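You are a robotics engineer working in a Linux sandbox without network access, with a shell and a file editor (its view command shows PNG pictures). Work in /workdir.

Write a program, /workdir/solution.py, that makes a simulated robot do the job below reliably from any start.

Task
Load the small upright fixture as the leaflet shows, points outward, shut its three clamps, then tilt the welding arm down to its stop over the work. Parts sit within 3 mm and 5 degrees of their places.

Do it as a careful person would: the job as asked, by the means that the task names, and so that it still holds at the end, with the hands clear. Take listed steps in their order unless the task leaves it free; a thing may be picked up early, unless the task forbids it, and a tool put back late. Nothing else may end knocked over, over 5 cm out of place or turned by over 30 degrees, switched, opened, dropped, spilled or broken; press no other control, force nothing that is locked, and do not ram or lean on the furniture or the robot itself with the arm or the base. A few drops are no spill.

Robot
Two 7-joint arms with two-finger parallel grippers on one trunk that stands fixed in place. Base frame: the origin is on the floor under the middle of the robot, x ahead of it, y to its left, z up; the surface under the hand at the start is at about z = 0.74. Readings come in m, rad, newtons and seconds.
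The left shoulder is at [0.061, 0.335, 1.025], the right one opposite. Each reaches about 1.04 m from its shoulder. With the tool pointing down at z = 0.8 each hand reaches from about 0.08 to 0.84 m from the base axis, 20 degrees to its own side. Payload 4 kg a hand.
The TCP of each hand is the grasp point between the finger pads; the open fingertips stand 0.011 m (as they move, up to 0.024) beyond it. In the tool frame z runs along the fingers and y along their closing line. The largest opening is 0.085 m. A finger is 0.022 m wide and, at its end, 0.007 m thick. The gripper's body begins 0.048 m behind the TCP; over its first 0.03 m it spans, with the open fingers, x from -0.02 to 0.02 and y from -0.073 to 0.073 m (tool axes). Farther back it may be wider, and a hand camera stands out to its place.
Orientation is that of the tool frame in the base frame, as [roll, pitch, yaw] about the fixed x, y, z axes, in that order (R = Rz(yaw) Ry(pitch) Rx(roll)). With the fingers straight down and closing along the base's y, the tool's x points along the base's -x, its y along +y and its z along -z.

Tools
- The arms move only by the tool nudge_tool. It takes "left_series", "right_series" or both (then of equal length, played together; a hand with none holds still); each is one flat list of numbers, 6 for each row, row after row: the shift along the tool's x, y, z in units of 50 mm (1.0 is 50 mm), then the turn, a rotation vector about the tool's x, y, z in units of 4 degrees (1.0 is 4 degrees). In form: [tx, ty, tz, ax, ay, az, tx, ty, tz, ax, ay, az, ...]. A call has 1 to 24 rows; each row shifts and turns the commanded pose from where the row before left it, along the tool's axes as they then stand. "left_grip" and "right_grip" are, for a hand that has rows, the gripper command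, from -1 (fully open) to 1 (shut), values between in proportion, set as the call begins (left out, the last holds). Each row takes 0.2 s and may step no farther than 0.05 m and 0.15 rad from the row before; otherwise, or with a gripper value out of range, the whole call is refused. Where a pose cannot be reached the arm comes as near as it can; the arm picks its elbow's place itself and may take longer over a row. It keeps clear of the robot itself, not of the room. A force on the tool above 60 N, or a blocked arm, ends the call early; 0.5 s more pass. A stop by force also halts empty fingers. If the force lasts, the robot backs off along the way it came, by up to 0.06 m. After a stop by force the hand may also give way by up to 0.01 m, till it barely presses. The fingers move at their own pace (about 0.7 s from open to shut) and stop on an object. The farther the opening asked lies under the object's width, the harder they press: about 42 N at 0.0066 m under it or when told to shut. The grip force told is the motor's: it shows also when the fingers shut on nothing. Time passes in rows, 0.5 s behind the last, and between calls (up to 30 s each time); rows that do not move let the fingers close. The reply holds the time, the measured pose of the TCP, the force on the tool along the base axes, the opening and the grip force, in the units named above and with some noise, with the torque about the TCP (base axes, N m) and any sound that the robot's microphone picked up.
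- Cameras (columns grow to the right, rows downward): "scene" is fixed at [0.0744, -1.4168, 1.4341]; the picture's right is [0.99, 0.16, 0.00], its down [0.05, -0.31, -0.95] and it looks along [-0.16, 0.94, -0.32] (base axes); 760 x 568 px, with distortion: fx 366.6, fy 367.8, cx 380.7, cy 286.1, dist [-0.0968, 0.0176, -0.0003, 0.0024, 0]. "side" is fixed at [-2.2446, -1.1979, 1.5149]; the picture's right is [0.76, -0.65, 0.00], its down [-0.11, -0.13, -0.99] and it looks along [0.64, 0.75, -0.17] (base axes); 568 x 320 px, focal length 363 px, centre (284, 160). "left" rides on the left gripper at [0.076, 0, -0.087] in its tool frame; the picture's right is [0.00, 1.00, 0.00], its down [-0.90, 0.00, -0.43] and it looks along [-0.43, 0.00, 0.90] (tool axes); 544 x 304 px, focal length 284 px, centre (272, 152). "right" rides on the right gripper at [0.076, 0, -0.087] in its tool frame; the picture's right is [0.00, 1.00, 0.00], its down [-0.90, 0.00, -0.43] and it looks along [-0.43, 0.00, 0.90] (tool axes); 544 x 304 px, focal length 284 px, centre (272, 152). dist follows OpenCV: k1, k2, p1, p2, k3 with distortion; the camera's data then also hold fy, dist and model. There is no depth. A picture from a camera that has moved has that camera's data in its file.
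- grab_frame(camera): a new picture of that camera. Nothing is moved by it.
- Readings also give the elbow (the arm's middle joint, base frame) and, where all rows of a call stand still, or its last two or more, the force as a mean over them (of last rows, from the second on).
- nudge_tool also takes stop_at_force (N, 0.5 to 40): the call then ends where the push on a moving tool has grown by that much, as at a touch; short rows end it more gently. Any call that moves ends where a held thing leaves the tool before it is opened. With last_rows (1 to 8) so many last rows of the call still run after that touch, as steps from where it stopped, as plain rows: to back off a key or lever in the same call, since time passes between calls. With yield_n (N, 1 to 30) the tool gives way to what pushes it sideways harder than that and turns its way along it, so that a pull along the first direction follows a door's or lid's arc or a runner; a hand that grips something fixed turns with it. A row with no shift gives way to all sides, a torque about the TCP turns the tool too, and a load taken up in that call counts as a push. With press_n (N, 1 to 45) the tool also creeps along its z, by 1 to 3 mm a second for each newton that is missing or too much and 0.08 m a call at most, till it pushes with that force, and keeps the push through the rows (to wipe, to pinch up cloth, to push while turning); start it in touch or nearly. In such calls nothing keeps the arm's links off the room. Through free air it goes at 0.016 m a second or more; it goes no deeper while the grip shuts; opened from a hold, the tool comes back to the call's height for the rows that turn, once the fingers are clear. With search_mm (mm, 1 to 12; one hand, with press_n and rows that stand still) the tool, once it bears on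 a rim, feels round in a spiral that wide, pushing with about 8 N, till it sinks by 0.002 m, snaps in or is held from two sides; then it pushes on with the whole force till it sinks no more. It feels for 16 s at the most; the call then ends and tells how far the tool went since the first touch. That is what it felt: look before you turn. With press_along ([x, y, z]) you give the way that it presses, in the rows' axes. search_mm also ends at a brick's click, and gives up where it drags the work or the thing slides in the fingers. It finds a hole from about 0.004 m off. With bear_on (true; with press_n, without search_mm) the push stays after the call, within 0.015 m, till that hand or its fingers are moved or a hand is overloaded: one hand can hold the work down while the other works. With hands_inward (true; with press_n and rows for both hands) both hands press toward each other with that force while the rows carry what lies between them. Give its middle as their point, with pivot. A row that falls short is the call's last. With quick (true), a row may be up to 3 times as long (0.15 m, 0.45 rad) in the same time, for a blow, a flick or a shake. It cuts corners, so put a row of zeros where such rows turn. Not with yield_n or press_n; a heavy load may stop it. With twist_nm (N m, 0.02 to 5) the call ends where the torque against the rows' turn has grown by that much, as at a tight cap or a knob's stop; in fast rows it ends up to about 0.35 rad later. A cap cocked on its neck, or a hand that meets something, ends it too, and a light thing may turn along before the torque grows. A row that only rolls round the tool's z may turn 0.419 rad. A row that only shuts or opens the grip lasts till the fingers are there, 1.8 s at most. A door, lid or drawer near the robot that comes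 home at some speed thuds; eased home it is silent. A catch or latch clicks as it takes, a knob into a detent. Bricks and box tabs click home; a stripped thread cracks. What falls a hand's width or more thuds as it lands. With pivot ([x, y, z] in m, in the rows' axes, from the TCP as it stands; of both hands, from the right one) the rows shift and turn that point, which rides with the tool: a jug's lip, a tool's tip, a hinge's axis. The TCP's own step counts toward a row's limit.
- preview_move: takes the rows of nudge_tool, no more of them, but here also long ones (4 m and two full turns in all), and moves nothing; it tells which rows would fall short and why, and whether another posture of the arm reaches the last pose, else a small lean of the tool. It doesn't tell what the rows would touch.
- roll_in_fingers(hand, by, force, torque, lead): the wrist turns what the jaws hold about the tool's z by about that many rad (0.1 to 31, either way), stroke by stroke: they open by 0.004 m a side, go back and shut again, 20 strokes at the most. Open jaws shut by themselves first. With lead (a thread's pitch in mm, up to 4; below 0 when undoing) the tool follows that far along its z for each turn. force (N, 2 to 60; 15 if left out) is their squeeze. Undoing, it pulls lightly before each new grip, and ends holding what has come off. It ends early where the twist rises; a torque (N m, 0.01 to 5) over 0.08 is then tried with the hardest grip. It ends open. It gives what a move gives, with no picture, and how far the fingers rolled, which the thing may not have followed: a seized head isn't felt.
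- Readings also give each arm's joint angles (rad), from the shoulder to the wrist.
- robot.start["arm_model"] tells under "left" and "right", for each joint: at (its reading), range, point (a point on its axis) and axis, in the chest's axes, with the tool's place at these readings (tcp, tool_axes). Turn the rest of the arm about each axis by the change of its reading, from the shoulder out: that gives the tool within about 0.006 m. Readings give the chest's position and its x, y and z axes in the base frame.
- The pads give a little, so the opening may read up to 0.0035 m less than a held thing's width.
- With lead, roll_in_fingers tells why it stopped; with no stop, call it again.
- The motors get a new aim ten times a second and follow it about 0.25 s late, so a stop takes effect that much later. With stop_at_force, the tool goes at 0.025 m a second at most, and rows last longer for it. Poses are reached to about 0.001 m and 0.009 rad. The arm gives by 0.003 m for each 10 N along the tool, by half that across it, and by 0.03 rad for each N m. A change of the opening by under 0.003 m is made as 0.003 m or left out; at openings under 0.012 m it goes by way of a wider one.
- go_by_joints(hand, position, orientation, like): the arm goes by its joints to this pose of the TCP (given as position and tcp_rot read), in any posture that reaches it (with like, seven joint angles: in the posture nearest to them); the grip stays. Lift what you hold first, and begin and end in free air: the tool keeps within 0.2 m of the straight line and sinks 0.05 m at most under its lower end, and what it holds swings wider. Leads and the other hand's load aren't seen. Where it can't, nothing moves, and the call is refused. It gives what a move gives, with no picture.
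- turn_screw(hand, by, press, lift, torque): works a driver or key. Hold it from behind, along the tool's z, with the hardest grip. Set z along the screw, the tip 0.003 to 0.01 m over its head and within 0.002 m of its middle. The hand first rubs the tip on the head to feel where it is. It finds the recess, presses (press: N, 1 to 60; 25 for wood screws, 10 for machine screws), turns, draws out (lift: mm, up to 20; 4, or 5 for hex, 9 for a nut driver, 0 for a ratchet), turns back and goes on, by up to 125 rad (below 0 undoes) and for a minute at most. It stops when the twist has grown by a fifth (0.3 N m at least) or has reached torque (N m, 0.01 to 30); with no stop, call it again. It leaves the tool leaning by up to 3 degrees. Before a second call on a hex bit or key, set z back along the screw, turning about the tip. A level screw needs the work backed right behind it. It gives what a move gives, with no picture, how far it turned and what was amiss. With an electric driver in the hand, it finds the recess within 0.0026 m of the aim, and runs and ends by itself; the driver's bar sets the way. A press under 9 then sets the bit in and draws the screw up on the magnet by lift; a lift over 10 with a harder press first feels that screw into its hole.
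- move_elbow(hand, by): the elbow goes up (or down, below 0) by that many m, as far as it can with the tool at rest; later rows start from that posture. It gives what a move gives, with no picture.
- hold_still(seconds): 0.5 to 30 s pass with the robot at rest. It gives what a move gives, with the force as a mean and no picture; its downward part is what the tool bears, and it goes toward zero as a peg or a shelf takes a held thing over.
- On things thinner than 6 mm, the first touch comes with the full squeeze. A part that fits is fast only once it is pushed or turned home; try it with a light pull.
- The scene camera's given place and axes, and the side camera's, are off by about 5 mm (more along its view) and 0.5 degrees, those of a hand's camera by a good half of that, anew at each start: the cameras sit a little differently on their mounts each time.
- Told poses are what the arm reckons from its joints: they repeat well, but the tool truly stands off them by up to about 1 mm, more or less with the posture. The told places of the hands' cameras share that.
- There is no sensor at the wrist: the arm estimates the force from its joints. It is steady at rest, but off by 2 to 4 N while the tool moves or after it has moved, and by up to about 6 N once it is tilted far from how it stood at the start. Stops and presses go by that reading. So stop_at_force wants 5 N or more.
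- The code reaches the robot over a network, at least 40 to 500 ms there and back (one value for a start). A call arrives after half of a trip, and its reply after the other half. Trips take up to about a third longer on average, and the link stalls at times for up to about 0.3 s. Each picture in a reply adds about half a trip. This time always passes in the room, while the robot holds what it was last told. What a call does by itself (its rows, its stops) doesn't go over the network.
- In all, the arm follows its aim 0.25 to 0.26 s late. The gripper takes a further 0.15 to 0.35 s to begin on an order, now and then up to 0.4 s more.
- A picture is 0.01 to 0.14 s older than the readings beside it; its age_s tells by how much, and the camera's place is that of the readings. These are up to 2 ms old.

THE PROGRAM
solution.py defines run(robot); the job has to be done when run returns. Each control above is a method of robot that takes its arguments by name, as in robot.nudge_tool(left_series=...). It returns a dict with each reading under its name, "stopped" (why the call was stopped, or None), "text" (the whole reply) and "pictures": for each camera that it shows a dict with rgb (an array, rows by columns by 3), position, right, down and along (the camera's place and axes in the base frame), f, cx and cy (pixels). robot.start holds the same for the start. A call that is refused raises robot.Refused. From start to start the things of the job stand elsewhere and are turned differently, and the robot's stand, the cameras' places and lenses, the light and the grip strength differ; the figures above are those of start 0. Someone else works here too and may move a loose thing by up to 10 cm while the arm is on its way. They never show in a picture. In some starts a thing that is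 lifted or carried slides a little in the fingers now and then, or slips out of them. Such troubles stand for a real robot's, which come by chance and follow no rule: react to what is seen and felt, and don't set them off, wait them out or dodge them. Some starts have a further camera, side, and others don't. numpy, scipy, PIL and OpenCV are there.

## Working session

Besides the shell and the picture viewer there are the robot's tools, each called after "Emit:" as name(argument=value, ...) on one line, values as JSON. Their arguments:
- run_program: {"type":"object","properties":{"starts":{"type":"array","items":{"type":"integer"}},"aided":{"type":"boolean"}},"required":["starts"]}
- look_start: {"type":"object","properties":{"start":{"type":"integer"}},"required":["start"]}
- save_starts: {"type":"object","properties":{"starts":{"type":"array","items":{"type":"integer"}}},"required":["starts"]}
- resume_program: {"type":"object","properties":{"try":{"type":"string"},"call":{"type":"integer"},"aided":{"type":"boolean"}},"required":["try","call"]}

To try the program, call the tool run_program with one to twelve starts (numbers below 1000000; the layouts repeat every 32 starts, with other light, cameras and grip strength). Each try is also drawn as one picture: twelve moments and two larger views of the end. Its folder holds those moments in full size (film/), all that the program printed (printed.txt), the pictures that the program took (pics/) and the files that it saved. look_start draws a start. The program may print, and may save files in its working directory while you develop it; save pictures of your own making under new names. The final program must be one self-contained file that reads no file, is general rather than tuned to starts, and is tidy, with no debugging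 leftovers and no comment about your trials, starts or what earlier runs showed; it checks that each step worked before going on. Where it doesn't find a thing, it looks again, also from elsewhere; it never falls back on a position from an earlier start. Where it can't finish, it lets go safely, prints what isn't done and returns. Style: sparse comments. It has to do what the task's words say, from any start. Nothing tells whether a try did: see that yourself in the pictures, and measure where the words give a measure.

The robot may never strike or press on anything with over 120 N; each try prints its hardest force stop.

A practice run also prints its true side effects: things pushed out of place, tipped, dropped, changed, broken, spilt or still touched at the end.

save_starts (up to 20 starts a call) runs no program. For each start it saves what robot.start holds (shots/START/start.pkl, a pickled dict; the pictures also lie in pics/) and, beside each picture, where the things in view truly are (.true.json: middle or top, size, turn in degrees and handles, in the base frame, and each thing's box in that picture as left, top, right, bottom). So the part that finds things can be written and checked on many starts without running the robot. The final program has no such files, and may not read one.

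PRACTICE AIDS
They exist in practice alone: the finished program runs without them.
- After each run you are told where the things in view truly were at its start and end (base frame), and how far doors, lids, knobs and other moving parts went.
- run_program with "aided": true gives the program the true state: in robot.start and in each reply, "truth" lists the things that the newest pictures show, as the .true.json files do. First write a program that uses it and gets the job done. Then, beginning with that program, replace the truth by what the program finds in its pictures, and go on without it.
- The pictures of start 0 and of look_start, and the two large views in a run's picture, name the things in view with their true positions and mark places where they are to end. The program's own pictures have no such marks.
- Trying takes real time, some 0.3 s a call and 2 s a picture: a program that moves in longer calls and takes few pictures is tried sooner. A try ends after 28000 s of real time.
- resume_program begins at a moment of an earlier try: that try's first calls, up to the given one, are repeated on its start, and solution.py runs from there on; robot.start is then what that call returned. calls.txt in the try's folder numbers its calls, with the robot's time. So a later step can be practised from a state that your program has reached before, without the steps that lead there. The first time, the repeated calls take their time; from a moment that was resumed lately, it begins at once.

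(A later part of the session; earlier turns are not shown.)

Emit:
run_program(starts=[130,111,85,117,133,134,135,136,137,138,139,140], aided=true)

```text
start 130: the program ran to its end; ended at 1319 s after 626 calls; force stops 0; side effects: none; picture: runs/026_start130/film.png
truly, at the start (base frame, m): spigot foot middle [0.658, -0.472, 0.751], turned 41.0 degrees; pointed upright middle [0.624, -0.187, 0.752], turned -95.0 degrees; spigot foot middle [0.493, -0.618, 0.751], turned -136.0 degrees; pointed upright middle [0.55, -0.114, 0.752], turned -99.0 degrees; short cross tube middle [0.431, -0.392, 0.75], turned 92.0 degrees; right fixture clamp lever middle [0.496, -0.529, 0.892], turned to 98.0 degrees (shut 0.0, open 98.0); middle fixture clamp lever middle [0.476, -0.395, 0.862], turned to 98.0 degrees (shut 0.0, open 98.0); right fixture clamp plunger middle [0.536, -0.512, 0.892], slid to 0.0121 (shut -0.001, open 0.014); left fixture clamp lever middle [0.495, -0.261, 0.892], turned to 98.0 degrees (shut 0.0, open 98.0); left fixture clamp plunger middle [0.536, -0.277, 0.892], slid to 0.0121 (shut -0.001, open 0.014); middle fixture clamp plunger middle [0.493, -0.395, 0.822], slid to 0.0121 (shut -0.001, open 0.014); welding arm middle [0.659, -0.387, 0.932], turned to 0.0 degrees (shut 0.0, open 50.0); clamp bridge middle [0.515, -0.012, 0.748], turned -90.0 degrees; clamp bridge middle [0.515, 0.045, 0.748], turned -90.0 degrees
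truly, at the end (base frame, m): spigot foot middle [0.535, -0.319, 0.781], turned -180.0 degrees; pointed upright middle [0.535, -0.47, 0.868], turned 90.0 degrees; spigot foot middle [0.535, -0.47, 0.781], turned -90.0 degrees; pointed upright middle [0.534, -0.319, 0.869], turned -90.0 degrees; short cross tube middle [0.532, -0.394, 0.82], turned 90.0 degrees; right fixture clamp lever middle [0.521, -0.581, 0.892], turned to -0.0 degrees (shut 0.0, open 98.0)
truly, parts that move: right fixture clamp lever turns from 0 (shut) to 98 (open) degrees: 98 at the start, -0 to 98 on the way, -0 at the end; middle fixture clamp lever turns from 0 (shut) to 98 (open) degrees: 98 at the start, -0 to 98 on the way, -0 at the end; right fixture clamp plunger slides from -1 (shut) to 14 (open) mm: 12.1 at the start, 0 to 12.1 on the way, 0 at the end; left fixture clamp lever turns from 0 (shut) to 98 (open) degrees: 98 at the start, -0 to 98 on the way, -0 at the end; left fixture clamp plunger slides from -1 (shut) to 14 (open) mm: 12.1 at the start, 0 to 12.1 on the way, 0 at the end; middle fixture clamp plunger slides from -1 (shut) to 14 (open) mm: 12.1 at the start, 0 to 12.1 on the way, 0 at the end; welding arm turns from 0 (shut) to 50 (open) degrees: 0 at the start, 0 to 50 on the way, 50 at the end
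load the right foot: the foot slipped out
load the left foot: the foot slipped out
load the left foot: the foot slipped out
load the cross tube: the cross tube slipped out
The fixture is loaded and clamped, the welding arm is down.

start 111: the program ran to its end; ended at 778 s after 354 calls; force stops 0; side effects: none; picture: runs/026_start111/film.png
truly, at the start (base frame, m): spigot foot middle [0.33, -0.253, 0.751], turned 68.0 degrees; pointed upright middle [0.422, 0.07, 0.752], turned -79.0 degrees; spigot foot middle [0.346, -0.363, 0.751], turned -150.0 degrees; pointed upright middle [0.499, 0.168, 0.752], turned -101.0 degrees; short cross tube middle [0.326, -0.093, 0.75], turned 72.0 degrees; right fixture clamp lever middle [0.395, -0.279, 0.892], turned to 98.0 degrees (shut 0.0, open 98.0); right fixture clamp plunger middle [0.436, -0.263, 0.892], slid to 0.0121 (shut -0.001, open 0.014); left fixture clamp lever middle [0.395, -0.011, 0.892], turned to 98.0 degrees (shut 0.0, open 98.0); left fixture clamp plunger middle [0.436, -0.027, 0.892], slid to 0.0121 (shut -0.001, open 0.014); welding arm middle [0.559, -0.137, 0.932], turned to 0.0 degrees (shut 0.0, open 50.0); middle fixture clamp lever middle [0.376, -0.145, 0.862], turned to 98.0 degrees (shut 0.0, open 98.0); middle fixture clamp plunger middle [0.392, -0.145, 0.822], slid to 0.0121 (shut -0.001, open 0.014); star nut middle [0.535, 0.23, 0.751], turned -90.0 degrees; clamp bridge middle [0.415, 0.238, 0.748], turned -90.0 degrees; clamp bridge middle [0.415, 0.295, 0.748], turned -90.0 degrees; star nut middle [0.535, 0.295, 0.751], turned -90.0 degrees
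truly, at the end (base frame, m): spigot foot middle [0.435, -0.22, 0.781], turned 90.0 degrees; pointed upright middle [0.434, -0.22, 0.869], turned 90.0 degrees; spigot foot middle [0.435, -0.07, 0.781], turned -90.0 degrees; pointed upright middle [0.435, -0.07, 0.869], turned -90.0 degrees; short cross tube middle [0.432, -0.145, 0.82], turned 90.0 degrees; locating peg middle [0.355, 0.685, 0.772], turned -90.0 degrees
truly, parts that move: right fixture clamp lever turns from 0 (shut) to 98 (open) degrees: 98 at the start, -0 to 98 on the way, -0 at the end; right fixture clamp plunger slides from -1 (shut) to 14 (open) mm: 12.1 at the start, 0 to 12.1 on the way, 0 at the end; left fixture clamp lever turns from 0 (shut) to 98 (open) degrees: 98 at the start, -0 to 98 on the way, -0 at the end; left fixture clamp plunger slides from -1 (shut) to 14 (open) mm: 12.1 at the start, 0 to 12.1 on the way, 0 at the end; welding arm turns from 0 (shut) to 50 (open) degrees: 0 at the start, 0 to 50 on the way, 50 at the end; middle fixture clamp lever turns from 0 (shut) to 98 (open) degrees: 98 at the start, -0 to 98 on the way, -0 at the end; middle fixture clamp plunger slides from -1 (shut) to 14 (open) mm: 12.1 at the start, 0 to 12.2 on the way, 0 at the end
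The fixture is loaded and clamped, the welding arm is down.

start 85: the program ran to its end; ended at 845 s after 411 calls; force stops 0; side effects: none; picture: runs/026_start85/film.png
truly, at the start (base frame, m): spigot foot middle [0.426, -0.327, 0.751], turned -144.0 degrees; pointed upright middle [0.465, 0.126, 0.752], turned -90.0 degrees; spigot foot middle [0.583, -0.311, 0.751], turned 67.0 degrees; pointed upright middle [0.44, 0.19, 0.752], turned -96.0 degrees; short cross tube middle [0.374, -0.04, 0.75], turned -66.0 degrees; right fixture clamp lever middle [0.445, -0.229, 0.892], turned to 98.0 degrees (shut 0.0, open 98.0); left fixture clamp lever middle [0.445, 0.039, 0.892], turned to 98.0 degrees (shut 0.0, open 98.0); right fixture clamp plunger middle [0.486, -0.213, 0.892], slid to 0.0121 (shut -0.001, open 0.014); left fixture clamp plunger middle [0.486, 0.023, 0.892], slid to 0.0121 (shut -0.001, open 0.014); middle fixture clamp lever middle [0.426, -0.095, 0.862], turned to 98.0 degrees (shut 0.0, open 98.0); welding arm middle [0.609, -0.087, 0.932], turned to 0.0 degrees (shut 0.0, open 50.0); middle fixture clamp plunger middle [0.442, -0.095, 0.822], slid to 0.0121 (shut -0.001, open 0.014)
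truly, at the end (base frame, m): spigot foot middle [0.485, -0.17, 0.781], turned -90.0 degrees; pointed upright middle [0.485, -0.17, 0.869], turned 90.0 degrees; spigot foot middle [0.485, -0.02, 0.781], turned 90.0 degrees; pointed upright middle [0.484, -0.02, 0.868], turned -90.0 degrees; short cross tube middle [0.482, -0.094, 0.82], turned -90.0 degrees
truly, parts that move: right fixture clamp lever turns from 0 (shut) to 98 (open) degrees: 98 at the start, -0 to 98 on the way, -0 at the end; left fixture clamp lever turns from 0 (shut) to 98 (open) degrees: 98 at the start, -0 to 98 on the way, -0 at the end; right fixture clamp plunger slides from -1 (shut) to 14 (open) mm: 12.1 at the start, 0 to 12.1 on the way, 0 at the end; left fixture clamp plunger slides from -1 (shut) to 14 (open) mm: 12.1 at the start, 0 to 12.1 on the way, 0 at the end; middle fixture clamp lever turns from 0 (shut) to 98 (open) degrees: 98 at the start, -0 to 98 on the way, -0 at the end; welding arm turns from 0 (shut) to 50 (open) degrees: 0 at the start, 0 to 50 on the way, 50 at the end; middle fixture clamp plunger slides from -1 (shut) to 14 (open) mm: 12.1 at the start, 0 to 12.1 on the way, 0 at the end
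The fixture is loaded and clamped, the welding arm is down.

start 117: the program ran to its end; ended at 1393 s after 622 calls; force stops 0; side effects: none; picture: runs/026_start117/film.png
truly, at the start (base frame, m): spigot foot middle [0.426, -0.327, 0.751], turned -144.0 degrees; pointed upright middle [0.465, 0.126, 0.752], turned -90.0 degrees; spigot foot middle [0.583, -0.31, 0.751], turned 67.0 degrees; pointed upright middle [0.44, 0.19, 0.752], turned -96.0 degrees; short cross tube middle [0.374, -0.04, 0.75], turned -66.0 degrees; right fixture clamp lever middle [0.445, -0.229, 0.892], turned to 98.0 degrees (shut 0.0, open 98.0); right fixture clamp plunger middle [0.486, -0.212, 0.892], slid to 0.0121 (shut -0.001, open 0.014); left fixture clamp lever middle [0.445, 0.039, 0.892], turned to 98.0 degrees (shut 0.0, open 98.0); left fixture clamp plunger middle [0.486, 0.023, 0.892], slid to 0.0121 (shut -0.001, open 0.014); welding arm middle [0.609, -0.087, 0.932], turned to 0.0 degrees (shut 0.0, open 50.0); middle fixture clamp lever middle [0.426, -0.095, 0.862], turned to 98.0 degrees (shut 0.0, open 98.0); middle fixture clamp plunger middle [0.442, -0.095, 0.822], slid to 0.0121 (shut -0.001, open 0.014); clamp bridge middle [0.465, 0.288, 0.748], turned -90.0 degrees; star nut middle [0.585, 0.28, 0.751], turned -90.0 degrees; clamp bridge middle [0.465, 0.345, 0.748], turned -90.0 degrees; star nut middle [0.585, 0.345, 0.751], turned -90.0 degrees
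truly, at the end (base frame, m): spigot foot middle [0.485, -0.17, 0.781], turned -90.0 degrees; pointed upright middle [0.485, -0.17, 0.869], turned 90.0 degrees; spigot foot middle [0.485, -0.019, 0.781], turned 90.0 degrees; pointed upright middle [0.485, -0.02, 0.869], turned -90.0 degrees; short cross tube middle [0.482, -0.094, 0.82], turned -89.0 degrees
truly, parts that move: right fixture clamp lever turns from 0 (shut) to 98 (open) degrees: 98 at the start, -0 to 98 on the way, -0 at the end; right fixture clamp plunger slides from -1 (shut) to 14 (open) mm: 12.1 at the start, 0 to 12.1 on the way, 0 at the end; left fixture clamp lever turns from 0 (shut) to 98 (open) degrees: 98 at the start, -0 to 98 on the way, -0 at the end; left fixture clamp plunger slides from -1 (shut) to 14 (open) mm: 12.1 at the start, 0 to 12.1 on the way, 0 at the end; welding arm turns from 0 (shut) to 50 (open) degrees: 0 at the start, 0 to 50 on the way, 50 at the end; middle fixture clamp lever turns from 0 (shut) to 98 (open) degrees: 98 at the start, -0 to 98 on the way, -0 at the end; middle fixture clamp plunger slides from -1 (shut) to 14 (open) mm: 12.1 at the start, 0 to 12.3 on the way, 0 at the end
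load the right foot: the foot is not where it was
load the right upright: the upright slipped out
load the right upright: the upright slipped out
load the right upright: the upright slipped out
load the left upright: the upright slipped out
load the left upright: the upright slipped out
The fixture is loaded and clamped, the welding arm is down.

start 133: the program ran to its end; ended at 1039 s after 451 calls; force stops 0; side effects: none; picture: runs/026_start133/film.png
truly, at the start (base frame, m): spigot foot middle [0.377, -0.25, 0.751], turned -27.0 degrees; pointed upright middle [0.497, 0.128, 0.752], turned -90.0 degrees; spigot foot middle [0.675, -0.32, 0.751], turned -111.0 degrees; pointed upright middle [0.439, 0.215, 0.752], turned -92.0 degrees; short cross tube middle [0.381, -0.011, 0.75], turned -99.0 degrees; right fixture clamp lever middle [0.445, -0.229, 0.892], turned to 98.0 degrees (shut 0.0, open 98.0); right fixture clamp plunger middle [0.486, -0.212, 0.892], slid to 0.0121 (shut -0.001, open 0.014); left fixture clamp lever middle [0.445, 0.039, 0.892], turned to 98.0 degrees (shut 0.0, open 98.0); left fixture clamp plunger middle [0.486, 0.023, 0.892], slid to 0.0121 (shut -0.001, open 0.014); welding arm middle [0.609, -0.087, 0.932], turned to 0.0 degrees (shut 0.0, open 50.0); middle fixture clamp lever middle [0.426, -0.095, 0.862], turned to 98.0 degrees (shut 0.0, open 98.0); middle fixture clamp plunger middle [0.442, -0.095, 0.822], slid to 0.0121 (shut -0.001, open 0.014); clamp bridge middle [0.465, 0.288, 0.748], turned -90.0 degrees; star nut middle [0.585, 0.28, 0.751], turned -90.0 degrees; clamp bridge middle [0.465, 0.345, 0.748], turned -90.0 degrees; leaflet middle [0.844, -0.095, 1.013], turned -90.0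 degrees
truly, at the end (base frame, m): spigot foot middle [0.485, -0.17, 0.781], turned 0.0 degrees; pointed upright middle [0.484, -0.17, 0.869], turned 90.0 degrees; spigot foot middle [0.485, -0.02, 0.781], turned -90.0 degrees; pointed upright middle [0.484, -0.02, 0.868], turned -90.0 degrees; short cross tube middle [0.482, -0.095, 0.82], turned -90.0 degrees
truly, parts that move: right fixture clamp lever turns from 0 (shut) to 98 (open) degrees: 98 at the start, -0 to 98 on the way, -0 at the end; right fixture clamp plunger slides from -1 (shut) to 14 (open) mm: 12.1 at the start, 0 to 12.1 on the way, 0 at the end; left fixture clamp lever turns from 0 (shut) to 98 (open) degrees: 98 at the start, -0 to 98 on the way, -0 at the end; left fixture clamp plunger slides from -1 (shut) to 14 (open) mm: 12.1 at the start, 0 to 12.1 on the way, 0 at the end; welding arm turns from 0 (shut) to 50 (open) degrees: 0 at the start, 0 to 50 on the way, 50 at the end; middle fixture clamp lever turns from 0 (shut) to 98 (open) degrees: 98 at the start, -0 to 98 on the way, -0 at the end; middle fixture clamp plunger slides from -1 (shut) to 14 (open) mm: 12.1 at the start, 0 to 12.1 on the way, 0 at the end
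load the left foot: the foot is not where it was
load the right upright: the upright slipped out
The fixture is loaded and clamped, the welding arm is down.

start 134: the program ran to its end; ended at 976 s after 367 calls; force stops 0; side effects: none; picture: runs/026_start134/film.png
truly, at the start (base frame, m): spigot foot middle [0.622, -0.158, 0.751], turned 115.0 degrees; pointed upright middle [0.48, 0.215, 0.752], turned -99.0 degrees; spigot foot middle [0.385, -0.1, 0.751], turned 46.0 degrees; pointed upright middle [0.453, 0.319, 0.752], turned -104.0 degrees; short cross tube middle [0.387, 0.097, 0.75], turned 127.0 degrees; right fixture clamp plunger middle [0.486, -0.112, 0.892], slid to 0.0121 (shut -0.001, open 0.014); right fixture clamp lever middle [0.445, -0.129, 0.892], turned to 98.0 degrees (shut 0.0, open 98.0); welding arm middle [0.609, 0.013, 0.932], turned to 0.0 degrees (shut 0.0, open 50.0); middle fixture clamp lever middle [0.426, 0.005, 0.862], turned to 98.0 degrees (shut 0.0, open 98.0); middle fixture clamp plunger middle [0.442, 0.005, 0.822], slid to 0.0121 (shut -0.001, open 0.014); left fixture clamp plunger middle [0.486, 0.123, 0.892], slid to 0.0121 (shut -0.001, open 0.014); left fixture clamp lever middle [0.445, 0.139, 0.892], turned to 98.0 degrees (shut 0.0, open 98.0); leaflet middle [0.844, 0.005, 1.013], turned -90.0 degrees; clamp bridge middle [0.465, 0.388, 0.748], turned -90.0 degrees; clamp bridge middle [0.465, 0.445, 0.748], turned -90.0 degrees
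truly, at the end (base frame, m): spigot foot middle [0.484, 0.081, 0.781], turned 0.0 degrees; pointed upright middle [0.484, -0.07, 0.869], turned 90.0 degrees; spigot foot middle [0.485, -0.07, 0.781], turned 0.0 degrees; pointed upright middle [0.484, 0.08, 0.869], turned -90.0 degrees; short cross tube middle [0.482, 0.005, 0.82], turned 90.0 degrees
truly, parts that move: right fixture clamp plunger slides from -1 (shut) to 14 (open) mm: 12.1 at the start, 0 to 12.1 on the way, 0 at the end; right fixture clamp lever turns from 0 (shut) to 98 (open) degrees: 98 at the start, -0 to 98 on the way, -0 at the end; welding arm turns from 0 (shut) to 50 (open) degrees: 0 at the start, 0 to 50 on the way, 50 at the end; middle fixture clamp lever turns from 0 (shut) to 98 (open) degrees: 98 at the start, -0 to 98 on the way, -0 at the end; middle fixture clamp plunger slides from -1 (shut) to 14 (open) mm: 12.1 at the start, 0 to 12.1 on the way, 0 at the end; left fixture clamp plunger slides from -1 (shut) to 14 (open) mm: 12.1 at the start, 0 to 12.1 on the way, 0 at the end; left fixture clamp lever turns from 0 (shut) to 98 (open) degrees: 98 at the start, -0 to 98 on the way, -0 at the end
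load the right upright: the upright slipped out
The fixture is loaded and clamped, the welding arm is down.

start 135: the program ran to its end; ended at 906 s after 408 calls; force stops 0; side effects: none; picture: runs/026_start135/film.png
truly, at the start (base frame, m): spigot foot middle [0.264, -0.021, 0.751], turned -35.0 degrees; pointed upright middle [0.349, 0.195, 0.752], turned -92.0 degrees; spigot foot middle [0.3, -0.126, 0.751], turned -163.0 degrees; pointed upright middle [0.395, 0.26, 0.752], turned -100.0 degrees; short cross tube middle [0.282, 0.089, 0.75], turned 60.0 degrees; welding arm middle [0.509, -0.037, 0.932], turned to 0.0 degrees (shut 0.0, open 50.0); right fixture clamp plunger middle [0.386, -0.163, 0.892], slid to 0.0121 (shut -0.001, open 0.014); right fixture clamp lever middle [0.345, -0.179, 0.892], turned to 98.0 degrees (shut 0.0, open 98.0); left fixture clamp plunger middle [0.386, 0.073, 0.892], slid to 0.0121 (shut -0.001, open 0.014); middle fixture clamp lever middle [0.326, -0.045, 0.862], turned to 98.0 degrees (shut 0.0, open 98.0); left fixture clamp lever middle [0.345, 0.089, 0.892], turned to 98.0 degrees (shut 0.0, open 98.0); middle fixture clamp plunger middle [0.342, -0.045, 0.822], slid to 0.0121 (shut -0.001, open 0.014); leaflet middle [0.744, -0.045, 1.013], turned -90.0 degrees; clamp bridge middle [0.365, 0.338, 0.748], turned -90.0 degrees; star nut middle [0.485, 0.33, 0.751], turned -90.0 degrees; clamp bridge middle [0.365, 0.395, 0.748], turned -90.0 degrees
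truly, at the end (base frame, m): spigot foot middle [0.385, 0.03, 0.781], turned -90.0 degrees; pointed upright middle [0.385, -0.12, 0.869], turned 90.0 degrees; spigot foot middle [0.385, -0.12, 0.781], turned -180.0 degrees; pointed upright middle [0.384, 0.03, 0.869], turned -90.0 degrees; short cross tube middle [0.382, -0.044, 0.82], turned 90.0 degrees; locating peg middle [0.305, 0.785, 0.772], turned -90.0 degrees
truly, parts that move: welding arm turns from 0 (shut) to 50 (open) degrees: 0 at the start, 0 to 50 on the way, 50 at the end; right fixture clamp plunger slides from -1 (shut) to 14 (open) mm: 12.1 at the start, 0 to 12.1 on the way, 0 at the end; right fixture clamp lever turns from 0 (shut) to 98 (open) degrees: 98 at the start, -0 to 98 on the way, -0 at the end; left fixture clamp plunger slides from -1 (shut) to 14 (open) mm: 12.1 at the start, 0 to 12.1 on the way, 0 at the end; middle fixture clamp lever turns from 0 (shut) to 98 (open) degrees: 98 at the start, -0 to 98 on the way, -0 at the end; left fixture clamp lever turns from 0 (shut) to 98 (open) degrees: 98 at the start, -0 to 98 on the way, -0 at the end; middle fixture clamp plunger slides from -1 (shut) to 14 (open) mm: 12.1 at the start, 0 to 12.1 on the way, 0 at the end
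load the cross tube: the cross tube is not where it was
The fixture is loaded and clamped, the welding arm is down.

start 136: the program ran to its end; ended at 917 s after 455 calls; force stops 0; side effects: none; picture: runs/026_start136/film.png
truly, at the start (base frame, m): spigot foot middle [0.284, -0.188, 0.751], turned -113.0 degrees; pointed upright middle [0.658, 0.086, 0.752], turned -140.0 degrees; spigot foot middle [0.416, -0.284, 0.751], turned 38.0 degrees; pointed upright middle [0.814, 0.048, 0.752], turned -123.0 degrees; short cross tube middle [0.441, -0.011, 0.75], turned -122.0 degrees; right fixture clamp plunger middle [0.441, -0.176, 0.892], slid to 0.0121 (shut -0.001, open 0.014); right fixture clamp lever middle [0.4, -0.159, 0.892], turned to 98.0 degrees (shut 0.0, open 98.0); welding arm middle [0.617, -0.174, 0.932], turned to 0.0 degrees (shut 0.0, open 50.0); middle fixture clamp lever middle [0.482, -0.05, 0.862], turned to 98.0 degrees (shut 0.0, open 98.0); middle fixture clamp plunger middle [0.493, -0.062, 0.822], slid to 0.0121 (shut -0.001, open 0.014); left fixture clamp lever middle [0.59, 0.031, 0.892], turned to 98.0 degrees (shut 0.0, open 98.0); left fixture clamp plunger middle [0.607, -0.009, 0.892], slid to 0.0121 (shut -0.001, open 0.014); leaflet middle [0.777, -0.346, 1.013], turned -135.0 degrees
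truly, at the end (base frame, m): spigot foot middle [0.576, -0.038, 0.781], turned -45.0 degrees; pointed upright middle [0.47, -0.145, 0.869], turned 45.0 degrees; pointed upright middle [0.576, -0.039, 0.868], turned -135.0 degrees; short cross tube middle [0.522, -0.09, 0.82], turned -135.0 degrees
truly, parts that move: right fixture clamp plunger slides from -1 (shut) to 14 (open) mm: 12.1 at the start, 0 to 12.1 on the way, 0 at the end; right fixture clamp lever turns from 0 (shut) to 98 (open) degrees: 98 at the start, -0 to 98 on the way, -0 at the end; welding arm turns from 0 (shut) to 50 (open) degrees: 0 at the start, 0 to 50 on the way, 50 at the end; middle fixture clamp lever turns from 0 (shut) to 98 (open) degrees: 98 at the start, -0 to 98 on the way, -0 at the end; middle fixture clamp plunger slides from -1 (shut) to 14 (open) mm: 12.1 at the start, 0 to 12.1 on the way, 0 at the end; left fixture clamp lever turns from 0 (shut) to 98 (open) degrees: 98 at the start, -0 to 98 on the way, -0 at the end; left fixture clamp plunger slides from -1 (shut) to 14 (open) mm: 12.1 at the start, 0 to 12.1 on the way, 0 at the end
The fixture is loaded and clamped, the welding arm is down.

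start 137: the program ran to its end; ended at 970 s after 385 calls; force stops 0; side effects: none; picture: runs/026_start137/film.png
truly, at the start (base frame, m): spigot foot middle [0.586, -0.287, 0.751], turned -175.0 degrees; pointed upright middle [0.694, 0.131, 0.752], turned -126.0 degrees; spigot foot middle [0.471, -0.089, 0.751], turned -172.0 degrees; pointed upright middle [0.6, 0.242, 0.752], turned -85.0 degrees; short cross tube middle [0.515, 0.035, 0.75], turned -96.0 degrees; right fixture clamp lever middle [0.545, -0.179, 0.892], turned to 98.0 degrees (shut 0.0, open 98.0); left fixture clamp lever middle [0.545, 0.089, 0.892], turned to 98.0 degrees (shut 0.0, open 98.0); right fixture clamp plunger middle [0.586, -0.162, 0.892], slid to 0.0121 (shut -0.001, open 0.014); left fixture clamp plunger middle [0.586, 0.073, 0.892], slid to 0.0121 (shut -0.001, open 0.014); middle fixture clamp lever middle [0.526, -0.045, 0.862], turned to 98.0 degrees (shut 0.0, open 98.0); middle fixture clamp plunger middle [0.542, -0.045, 0.822], slid to 0.0121 (shut -0.001, open 0.014); welding arm middle [0.709, -0.037, 0.932], turned to 0.0 degrees (shut 0.0, open 50.0); clamp bridge middle [0.565, 0.338, 0.748], turned -90.0 degrees; clamp bridge middle [0.565, 0.395, 0.748], turned -90.0 degrees; star nut middle [0.685, 0.33, 0.751], turned -90.0 degrees
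truly, at the end (base frame, m): spigot foot middle [0.585, 0.031, 0.781], turned -180.0 degrees; pointed upright middle [0.584, -0.12, 0.869], turned 90.0 degrees; spigot foot middle [0.585, -0.12, 0.781], turned -180.0 degrees; pointed upright middle [0.585, 0.031, 0.869], turned -90.0 degrees; short cross tube middle [0.582, -0.044, 0.82], turned -90.0 degrees
truly, parts that move: right fixture clamp lever turns from 0 (shut) to 98 (open) degrees: 98 at the start, -0 to 98 on the way, -0 at the end; left fixture clamp lever turns from 0 (shut) to 98 (open) degrees: 98 at the start, -0 to 98 on the way, -0 at the end; right fixture clamp plunger slides from -1 (shut) to 14 (open) mm: 12.1 at the start, 0 to 12.1 on the way, 0 at the end; left fixture clamp plunger slides from -1 (shut) to 14 (open) mm: 12.1 at the start, 0 to 12.1 on the way, 0 at the end; middle fixture clamp lever turns from 0 (shut) to 98 (open) degrees: 98 at the start, -0 to 98 on the way, -0 at the end; middle fixture clamp plunger slides from -1 (shut) to 14 (open) mm: 12.1 at the start, 0 to 12.2 on the way, 0 at the end; welding arm turns from 0 (shut) to 50 (open) degrees: 0 at the start, 0 to 50 on the way, 50 at the end
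The fixture is loaded and clamped, the welding arm is down.

start 138: the program ran to its end; ended at 1016 s after 468 calls; force stops 0; side effects: none; picture: runs/026_start138/film.png
truly, at the start (base frame, m): spigot foot middle [0.719, -0.169, 0.751], turned -80.0 degrees; pointed upright middle [0.552, 0.189, 0.752], turned -83.0 degrees; spigot foot middle [0.513, -0.278, 0.751], turned -100.0 degrees; pointed upright middle [0.49, 0.268, 0.752], turned -79.0 degrees; short cross tube middle [0.445, -0.114, 0.75], turned -71.0 degrees; left fixture clamp lever middle [0.495, 0.089, 0.892], turned to 98.0 degrees (shut 0.0, open 98.0); right fixture clamp lever middle [0.495, -0.179, 0.892], turned to 98.0 degrees (shut 0.0, open 98.0); left fixture clamp plunger middle [0.536, 0.073, 0.892], slid to 0.0121 (shut -0.001, open 0.014); right fixture clamp plunger middle [0.536, -0.162, 0.892], slid to 0.0121 (shut -0.001, open 0.014); middle fixture clamp lever middle [0.476, -0.045, 0.862], turned to 98.0 degrees (shut 0.0, open 98.0); middle fixture clamp plunger middle [0.492, -0.045, 0.822], slid to 0.0121 (shut -0.001, open 0.014); welding arm middle [0.659, -0.037, 0.932], turned to 0.0 degrees (shut 0.0, open 50.0); clamp bridge middle [0.515, 0.338, 0.748], turned -90.0 degrees; clamp bridge middle [0.515, 0.395, 0.748], turned -90.0 degrees; star nut middle [0.635, 0.33, 0.751], turned -90.0 degrees
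truly, at the end (base frame, m): spigot foot middle [0.535, 0.031, 0.781], turned -90.0 degrees; pointed upright middle [0.535, -0.12, 0.869], turned 90.0 degrees; spigot foot middle [0.535, -0.12, 0.781], turned -90.0 degrees; pointed upright middle [0.534, 0.03, 0.868], turned -90.0 degrees; short cross tube middle [0.532, -0.044, 0.82], turned -90.0 degrees
truly, parts that move: left fixture clamp lever turns from 0 (shut) to 98 (open) degrees: 98 at the start, -0 to 98 on the way, -0 at the end; right fixture clamp lever turns from 0 (shut) to 98 (open) degrees: 98 at the start, -0 to 98 on the way, -0 at the end; left fixture clamp plunger slides from -1 (shut) to 14 (open) mm: 12.1 at the start, 0 to 12.1 on the way, 0 at the end; right fixture clamp plunger slides from -1 (shut) to 14 (open) mm: 12.1 at the start, 0 to 12.1 on the way, 0 at the end; middle fixture clamp lever turns from 0 (shut) to 98 (open) degrees: 98 at the start, -0 to 98 on the way, -0 at the end; middle fixture clamp plunger slides from -1 (shut) to 14 (open) mm: 12.1 at the start, 0 to 12.1 on the way, 0 at the end; welding arm turns from 0 (shut) to 50 (open) degrees: 0 at the start, 0 to 50 on the way, 50 at the end
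load the left foot: the foot is not where it was
The fixture is loaded and clamped, the welding arm is down.

start 139: the program ran to its end; ended at 955 s after 447 calls; force stops 0; side effects: none; picture: runs/026_start139/film.png
truly, at the start (base frame, m): spigot foot middle [0.491, -0.139, 0.751], turned -8.0 degrees; pointed upright middle [0.39, 0.18, 0.752], turned -80.0 degrees; spigot foot middle [0.499, -0.272, 0.751], turned -71.0 degrees; pointed upright middle [0.466, 0.27, 0.752], turned -82.0 degrees; short cross tube middle [0.283, 0.031, 0.75], turned -62.0 degrees; right fixture clamp plunger middle [0.386, -0.162, 0.892], slid to 0.0121 (shut -0.001, open 0.014); right fixture clamp lever middle [0.345, -0.179, 0.892], turned to 98.0 degrees (shut 0.0, open 98.0); left fixture clamp plunger middle [0.386, 0.073, 0.892], slid to 0.0121 (shut -0.001, open 0.014); left fixture clamp lever middle [0.345, 0.089, 0.892], turned to 98.0 degrees (shut 0.0, open 98.0); welding arm middle [0.509, -0.037, 0.932], turned to 0.0 degrees (shut 0.0, open 50.0); middle fixture clamp lever middle [0.326, -0.045, 0.862], turned to 98.0 degrees (shut 0.0, open 98.0); middle fixture clamp plunger middle [0.342, -0.045, 0.822], slid to 0.0121 (shut -0.001, open 0.014); leaflet middle [0.744, -0.045, 1.013], turned -90.0 degrees; star nut middle [0.485, 0.33, 0.751], turned -90.0 degrees; clamp bridge middle [0.365, 0.338, 0.748], turned -90.0 degrees; star nut middle [0.485, 0.395, 0.751], turned -90.0 degrees
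truly, at the end (base frame, m): spigot foot middle [0.385, -0.12, 0.781], turned 0.0 degrees; pointed upright middle [0.385, -0.12, 0.869], turned 90.0 degrees; spigot foot middle [0.385, 0.031, 0.781], turned -90.0 degrees; pointed upright middle [0.384, 0.03, 0.869], turned -90.0 degrees; short cross tube middle [0.382, -0.044, 0.82], turned -90.0 degrees; locating peg middle [0.305, 0.785, 0.772], turned -90.0 degrees
truly, parts that move: right fixture clamp plunger slides from -1 (shut) to 14 (open) mm: 12.1 at the start, 0 to 12.1 on the way, 0 at the end; right fixture clamp lever turns from 0 (shut) to 98 (open) degrees: 98 at the start, -0 to 98 on the way, -0 at the end; left fixture clamp plunger slides from -1 (shut) to 14 (open) mm: 12.1 at the start, 0 to 12.1 on the way, 0 at the end; left fixture clamp lever turns from 0 (shut) to 98 (open) degrees: 98 at the start, -0 to 98 on the way, -0 at the end; welding arm turns from 0 (shut) to 50 (open) degrees: 0 at the start, 0 to 50 on the way, 50 at the end; middle fixture clamp lever turns from 0 (shut) to 98 (open) degrees: 98 at the start, -0 to 98 on the way, -0 at the end; middle fixture clamp plunger slides from -1 (shut) to 14 (open) mm: 12.1 at the start, 0 to 12.1 on the way, 0 at the end
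The fixture is loaded and clamped, the welding arm is down.

start 140: the program ran to its end; ended at 821 s after 384 calls; force stops 0; side effects: none; picture: runs/026_start140/film.png
truly, at the start (base frame, m): spigot foot middle [0.336, -0.132, 0.751], turned 35.0 degrees; pointed upright middle [0.511, 0.222, 0.752], turned -104.0 degrees; spigot foot middle [0.472, -0.239, 0.751], turned -12.0 degrees; pointed upright middle [0.422, 0.32, 0.752], turned -83.0 degrees; short cross tube middle [0.342, 0.129, 0.75], turned 81.0 degrees; right fixture clamp plunger middle [0.436, -0.113, 0.892], slid to 0.0121 (shut -0.001, open 0.014); right fixture clamp lever middle [0.395, -0.129, 0.892], turned to 98.0 degrees (shut 0.0, open 98.0); left fixture clamp lever middle [0.395, 0.139, 0.892], turned to 98.0 degrees (shut 0.0, open 98.0); left fixture clamp plunger middle [0.436, 0.123, 0.892], slid to 0.0121 (shut -0.001, open 0.014); welding arm middle [0.559, 0.013, 0.932], turned to 0.0 degrees (shut 0.0, open 50.0); middle fixture clamp lever middle [0.376, 0.005, 0.862], turned to 98.0 degrees (shut 0.0, open 98.0); middle fixture clamp plunger middle [0.392, 0.005, 0.822], slid to 0.0121 (shut -0.001, open 0.014); leaflet middle [0.794, 0.005, 1.013], turned -90.0 degrees; clamp bridge middle [0.415, 0.388, 0.748], turned -90.0 degrees; star nut middle [0.535, 0.38, 0.751], turned -90.0 degrees
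truly, at the end (base frame, m): spigot foot middle [0.435, -0.07, 0.781], turned 90.0 degrees; pointed upright middle [0.435, -0.07, 0.869], turned 90.0 degrees; spigot foot middle [0.435, 0.08, 0.781], turned 0.0 degrees; pointed upright middle [0.435, 0.08, 0.869], turned -90.0 degrees; short cross tube middle [0.432, 0.004, 0.82], turned 90.0 degrees
truly, parts that move: right fixture clamp plunger slides from -1 (shut) to 14 (open) mm: 12.1 at the start, 0 to 12.1 on the way, 0 at the end; right fixture clamp lever turns from 0 (shut) to 98 (open) degrees: 98 at the start, -0 to 98 on the way, -0 at the end; left fixture clamp lever turns from 0 (shut) to 98 (open) degrees: 98 at the start, -0 to 98 on the way, -0 at the end; left fixture clamp plunger slides from -1 (shut) to 14 (open) mm: 12.1 at the start, 0 to 12.1 on the way, 0 at the end; welding arm turns from 0 (shut) to 50 (open) degrees: 0 at the start, 0 to 50 on the way, 50 at the end; middle fixture clamp lever turns from 0 (shut) to 98 (open) degrees: 98 at the start, -0 to 98 on the way, -0 at the end; middle fixture clamp plunger slides from -1 (shut) to 14 (open) mm: 12.1 at the start, 0 to 12.1 on the way, 0 at the end
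The fixture is loaded and clamped, the welding arm is down.
```

```bash
cd /workdir; export OMP_NUM_THREADS=1 OPENBLAS_NUM_THREADS=1; python dev/puts.py 026; grep -c SETBACK runs/026_*/log.txt; grep -h SETBACK runs/026_*/log.txt | sort | uniq -c; ls runs/026_start140 runs/026_start140/film | head -40
```

```text
24 puts; first-try fails 1
mean [-0.23  0.23] sd [0.72 0.54]
-4.0 x: 0 0  y: 0 0
-3.5 x: 0 0  y: 0 0
-3.0 x: 0 0  y: 0 0
-2.5 x: 0 0  y: 0 0
-2.0 x: 2 0  y: 0 0
-1.5 x: 1 0  y: 0 0
-1.0 x: 6 0  y: 3 0
-0.5 x: 5 0  y: 4 1
0.0 x: 6 0  y: 7 0
0.5 x: 3 1  y: 9 0
1.0 x: 1 0  y: 1 0
1.5 x: 0 0  y: 0 0
2.0 x: 0 0  y: 0 0
2.5 x: 0 0  y: 0 0
026_start140 right [ 0.8  0.1 -1.4  0.2  0. ] [17. 17.  2.] [-1. -0.]
runs/026_start111/log.txt:0
runs/026_start117/log.txt:6
runs/026_start130/log.txt:4
runs/026_start133/log.txt:2
runs/026_start134/log.txt:1
runs/026_start135/log.txt:1
runs/026_start136/log.txt:0
runs/026_start137/log.txt:0
runs/026_start138/log.txt:1
runs/026_start139/log.txt:0
runs/026_start140/log.txt:0
runs/026_start85/log.txt:0
      1 SETBACK the cross tube is not where it was
      1 SETBACK the cross tube slipped out
      3 SETBACK the foot is not where it was
      3 SETBACK the foot slipped out
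      7 SETBACK the upright slipped out
runs/026_start140:
calls.txt
film
film.png
log.txt
pics
printed.txt
shots.pkl
solution.py

runs/026_start140/film:
00_0s.png
01_42s.png
02_69s.png
03_111s.png
04_142s.png
05_209s.png
06_258s.png
07_361s.png
08_446s.png
09_618s.png
10_729s.png
11_821s.png
```

```bash
cd /workdir; grep -n "PUT right upright" -A60 runs/026_start140/log.txt | cut -c1-200 | grep -v "trial\|fits" | head -70
```

```text
308:PUT right upright left None 0 [ 94.  212.7  27.9] [  0.   15.  -14.6] [156. 164.   0.] [ -0.  -0. -60.]
309-   #118 t=253 cpu=33 nudge {'left_series': 3, 'stop_at_force': 16} -> [ 93.7 212.5  63.3] [ -0.1  15.8 -14.2] w=25.0 F=[-0.3  0.5 -5.1]  LOAD [-0.6  0.4 -1.1 -0.4 91. ] 
310-   #119 t=258 cpu=33 nudge {'left_series': 24} -> [148.3 178.1 148.2] [  0.3 -73.9 -60. ] w=25.0 F=[ 3.9   1.02 -3.59]  LOAD [ 0.7  0.2 -0.9  0.2  1. ] 
311-   #120 t=259 cpu=33 nudge {'left_series': 1} -> [147.8 178.3 148.2] [  0.1 -73.9 -59.9] w=25.0 F=[ 4.    0.61 -3.09]  LOAD [ 1.2 -0.6 -0.8  0.2  1. ] 
312-   #121 t=260 cpu=33 hold_ {'seconds': 0.5} -> [147.8 178.3 148.2] [  0.3 -73.9 -59.9] w=25.0 F=[ 4.    0.61 -3.19]  LOAD [ 1.3 -0.6 -0.8  0.3  1. ] 
313-   #122 grab left
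314-   shot 20 hold upright
315-register [-0.22 -0.05 -0.7   0.13  0.12  0.18] 179 0.9 [(0.89, 0.5), (0.9, 0.5)]
317-hold [-0.12 -0.24  0.44] [-0.13 -0.23  0.04] ERR [ 1.4 -1.1 -0.9  0.4  1. ]
318-   #123 t=262 cpu=33 nudge {'left_series': 1, 'stop_at_force': 10} -> [147.9 178.4 148.1] [  0.2 -73.9 -59.9] w=25.0 F=[ 3.9   0.62 -3.29]  LOAD [ 1.4 -1.1 -0.9  0.3  1. ] 
319-   #124 t=263 cpu=33 nudge {'left_series': 3, 'stop_at_force': 7} -> [147.5 178.7 143.6] [ -1.  -74.3 -59.2] w=25.0 F=[ 3.6   1.52 -2.99]  LOAD [ 0.8 -1.1 -1.3 -0.2  1. ] 
320-   #125 t=264 cpu=33 nudge {'left_series': 3, 'stop_at_force': 7} -> [147.8 178.8 138.9] [  0.9 -74.  -61. ] w=25.0 F=[ 4.4   0.42 -3.39]  LOAD [ 1.2 -0.8 -1.1 -0.2  1. ] 
321-   #126 t=266 cpu=33 nudge {'left_series': 9, 'stop_at_force': 7} -> [147.9 177.8 123.6] [ -1.2 -73.9 -58.7] w=25.0 F=[ 3.2   0.71 -2.69]  LOAD [ 1.2 -0.8 -1.4  0.1  1. ] 
322-   #127 t=268 cpu=33 nudge {'left_series': 4, 'stop_at_force': 7} -> [147.7 178.9 116.4] [ -1.2 -73.9 -58.7] w=25.0 F=[ 3.9   0.61 -2.29]  LOAD [ 1.  -0.7 -1.6  0.1  1. ] 
323-   #128 t=270 cpu=33 nudge {'left_series': 5, 'stop_at_force': 7} -> [148.  179.4 110.2] [  0.6 -74.2 -60.5] w=25.0 F=[3.3  1.3  2.21]  LOAD [ 0.5 -0.2 -1.7  0.   1. ] 
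324-   #129 t=271 cpu=33 nudge {'left_series': 4, 'stop_at_force': 7} -> [148.2 179.1 110.2] [  1.2 -74.3 -60.9] w=25.0 F=[ 5.1   0.91 -0.49] stopped in row 4 (left hand): the force on the tool change
325-lowered to -0.68
326-   #130 t=273 cpu=33 nudge {'left_series': 5, 'left_grip': 0.08235294117647063} -> [148.4 179.2 110.3] [  0.6 -73.8 -60.9] w=39.8 F=[ 4.4   1.61 -0.49]   
327-   #131 t=275 cpu=33 nudge {'left_series': 8, 'stop_at_force': 12} -> [148.1 179.6 148.7] [  0.2 -73.5 -60.8] w=39.8 F=[ 3.4   1.11 -0.59]   
328-   hemmed [0.25]
330-   searched 627
333-   searched 699
335-   chain 20 [('left', array([ -1., -76.,  35.]), 7.5)]
336-PICK right upright left right upright 0 [159.8 159.3 161.6] [ -0.  -0. 120.] [ -0.9 -75.9  34.8] [ -0.  -0. 180.]
337-   searched 451
338-   route (3.52, 1.02, 13) 0.39
339-   #132 t=282 cpu=36 nudge {'left_series': 13, 'stop_at_force': 16} -> [148.  179.5 222.5] [ 34.3 -60.1 -99. ] w=39.8 F=[ 5.    0.11 -0.19]   
340-   #133 t=287 cpu=36 nudge {'left_series': 24} -> [149.1 179.3 326.1] [  1.6   3.4 137.3] w=39.8 F=[-0.7 -0.2 -0.6]   
341-   #134 t=290 cpu=36 nudge {'left_series': 9} -> [181.1 120.7 237.2] [  0.4  -4.1 119.6] w=39.8 F=[0.2 1.1 1.6]   
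342-   #135 t=292 cpu=36 nudge {'left_series': 5, 'left_grip': -1.0} -> [181.1 120.8 237.5] [  0.3  -4.1 119.6] w=85.0 F=[0.4 0.9 1.2]   
343-   #136 t=293 cpu=36 hold_ {'seconds': 0.5} -> [181.1 120.8 237.5] [  0.3  -4.1 119.6] w=85.0 F=[0.5 0.7 1.3]   
344-   #137 grab left
345-   shot 21 inspect upright
346-register [-0.64  0.15  0.67  0.14  0.03  0.04] 195 0.9 [(0.9, 0.7), (0.88, 0.7)]
347-locate upright [-3.2   0.33 -0.03  0.05 -0.02  0.52] 0.9 56 [18, 17, 11, 19, 4, 9, 5, 23, 3, 4, -2] 0 [155.4 167.4  -0. ] [  0.   -0.  -59.5] ERR [ 0.4  0.4 -0.1  1.5  0. ]
348-   #138 t=296 cpu=36 nudge {'left_series': 5, 'left_grip': 0.08235294117647063} -> [181.2 120.8 237.2] [  0.3  -4.2 119.6] w=38.6 F=[0.4 0.8 1.1]   
349-   searched 456
350-   route (1.68, 0.98, 3) 0.14
351-   #139 t=297 cpu=37 nudge {'left_series': 3} -> [181.3 120.3 203.4] [  0.   -0.4 120.1] w=38.6 F=[-0.  -1.5  0.7]   
352-   #140 t=300 cpu=37 nudge {'left_series': 6, 'stop_at_force': 16} -> [158.3 161.9 183.8] [ -0.   -0.4 120.1] w=38.6 F=[ 0.8 -0.5  0.4]   
353-   #141 t=301 cpu=37 hold_ {'seconds': 0.5} -> [158.4 161.8 183.7] [ -0.   -0.6 120.1] w=38.6 F=[ 0.8 -0.4  0.6]   
354-   #142 grab left
355-   shot 22 confirm upright
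356-register [-0.81  0.44  0.83  0.13  0.03  0.05] 376 0.83 [(0.83, 1.1), (0.83, 1.1)]
357-locate upright [-0.41  0.23 -0.05  0.02 -0.05 -1.25] 0.91 63 [26, 26, 3, 7, -4, -1, -3, 2, -1, 2, -12] 0 [155.4 167.9  -0.1] [  0.1  -0.1 -60.7] ERR [ 0.3  0.9 -0.2  0.3  0. ]
358-   #143 t=303 cpu=37 nudge {'left_series': 3, 'stop_at_force': 10} -> [158.4 162.9 174. ] [ -0.   -0.2 118.8] w=38.6 F=[-0.6 -1.3  1. ]   
359-   #144 t=304 cpu=37 nudge {'left_series': 3, 'stop_at_force': 8} -> [158.2 162.7 165.4] [  0.   -0.2 119.4] w=38.6 F=[0.5 1.2 0.5]   
360-   #145 t=305 cpu=37 nudge {'left_series': 2, 'stop_at_force': 8} -> [158.2 162.8 161.8] [ -0.2   0.4 119.4] w=38.6 F=[ 0.2  0.5 -0.2]   
361-   #146 t=307 cpu=37 nudge {'left_series': 5, 'left_grip': 1.0} -> [158.1 162.8 161.5] [ -0.2   0.4 119.4] w=25.0 F=[ 0.   0.5 -0.3]   
362-   #147 t=309 cpu=37 nudge {'left_series': 4, 'stop_at_force': 20} -> [158.  162.6 176.1] [ -0.   -0.1 119. ] w=25.0 F=[ 0.3  -0.21 -4.6 ]  LOAD [ 1.   1.2 -0.5  0.   0. ] 
363-   #148 t=310 cpu=37 hold_ {'seconds': 0.5} -> [158.2 162.8 176.2] [ -0.   0. 119.] w=25.0 F=[ 0.6  -0.31 -4.2 ]  LOAD [ 1.2  1.3 -0.4  0.   0. ] 
364-   #149 grab left
365-   shot 23 hold upright
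366-register [-0.88  0.67  0.95  0.11  0.04  0.06] 389 0.79 [(0.79, 1.1), (0.79, 1.1)]
368-hold [-0.34 -0.01  0.41] [-0.03 -0.31 -0.03] ERR [ 1.1  1.6 -0.9 -0.   0. ]
369:PUT right upright left right upright 0 [159.8 159.3 161.6] [ -0.  -0. 120.] [ -0.9 -75.9  34.8] [ -0.  -0. 180.]
370-   #150 t=312 cpu=38 nudge {'left_series': 5} -> [160.3 159.7 197.9] [  0.2  -0.4 119.6] w=25.0 F=[-0.4   0.39 -4.  ]  LOAD [ 0.7  1.5 -1.1 -0.4  1. ] 
371-   #151 t=317 cpu=38 nudge {'left_series': 24} -> [ 72.9 196.2 198.6] [ 0.4 -0.2 61.1] w=25.0 F=[ 1.   -0.71 -4.6 ]  LOAD [ 1.6  1.2 -1.4  0.1  1. ] 
372-   #152 t=323 cpu=38 nudge {'left_series': 24} -> [-12.6 237.7 199.4] [0.2 0.1 2.4] w=25.0 F=[ 1.3 -0.7 -4.1]  LOAD [ 1.6  0.2 -0.7  0.4  0. ] 
373-   #153 t=324 cpu=38 nudge {'left_series': 2} -> [-16.  240.2 199. ] [ 0.2  0.3 -0.2] w=25.0 F=[ 1.1 -0.1 -3.7]  LOAD [ 1.  -0.6 -1.1 -0.2  0. ] 
374-   #154 t=332 cpu=38 nudge {'left_series': 20, 'stop_at_force': 16} -> [-137.4   92.3  199. ] [ 0.2  0.3 -0.3] w=25.0 F=[ 0.5 -0.8 -4. ]  LOAD [ 1.5 -0.4 -1.1 -0.3  0. ] 
375-   #155 t=337 cpu=38 nudge {'left_series': 24} -> [-135.7  -49.7  198.3] [-0.   0.1 -0.3] w=25.0 F=[ 0.2  0.3 -3.4]  LOAD [ 1.5 -0.8 -0.7 -0.3  0. ] 
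376-   #156 t=342 cpu=38 nudge {'left_series': 17} -> [-76.7 -79.2 198.5] [-0.   0.1 -0.2] w=25.0 F=[ 0.1 -0.4 -3.4]  LOAD [ 0.6 -0.3 -0.6 -0.2  0. ] 
377-   #157 t=343 cpu=38 hold_ {'seconds': 0.5} -> [-76.9 -79.3 198.7] [-0.   0.1 -0.3] w=25.0 F=[ 0.2 -0.4 -3.4]  LOAD [ 1.4 -0.4 -0.4 -0.3  0. ] 
378-   #158 grab left
379-   shot 24 hold upright
380-register [-0.59  0.1   0.56  0.08 -0.03  0.  ] 322 0.79 [(0.79, 1.1), (0.78, 1.1)]
382-hold [-0.01  0.01 -0.01] [-0.07 -0.01 -0.01] ERR [ 1.1 -0.  -0.5 -0.3  0. ]
383-   #159 t=345 cpu=38 nudge {'left_series': 7, 'stop_at_force': 10} -> [-64.8 -79.3 228.3] [-0.1  0.1 -0.3] w=25.0 F=[-1.01 -0.3  -4.  ]  LOAD [ 1.5 -0.4 -0.8 -0.3  0. ] 
384-   #160 t=348 cpu=38 nudge {'left_series': 12, 'stop_at_force': 10} -> [ -8.6 -75.6 227.3] [-0.3 -0.1  0.3] w=25.0 F=[-0.91 -0.5  -4.6 ]  LOAD [ 0.8  0.2 -0.7  0.3  0. ] 
```

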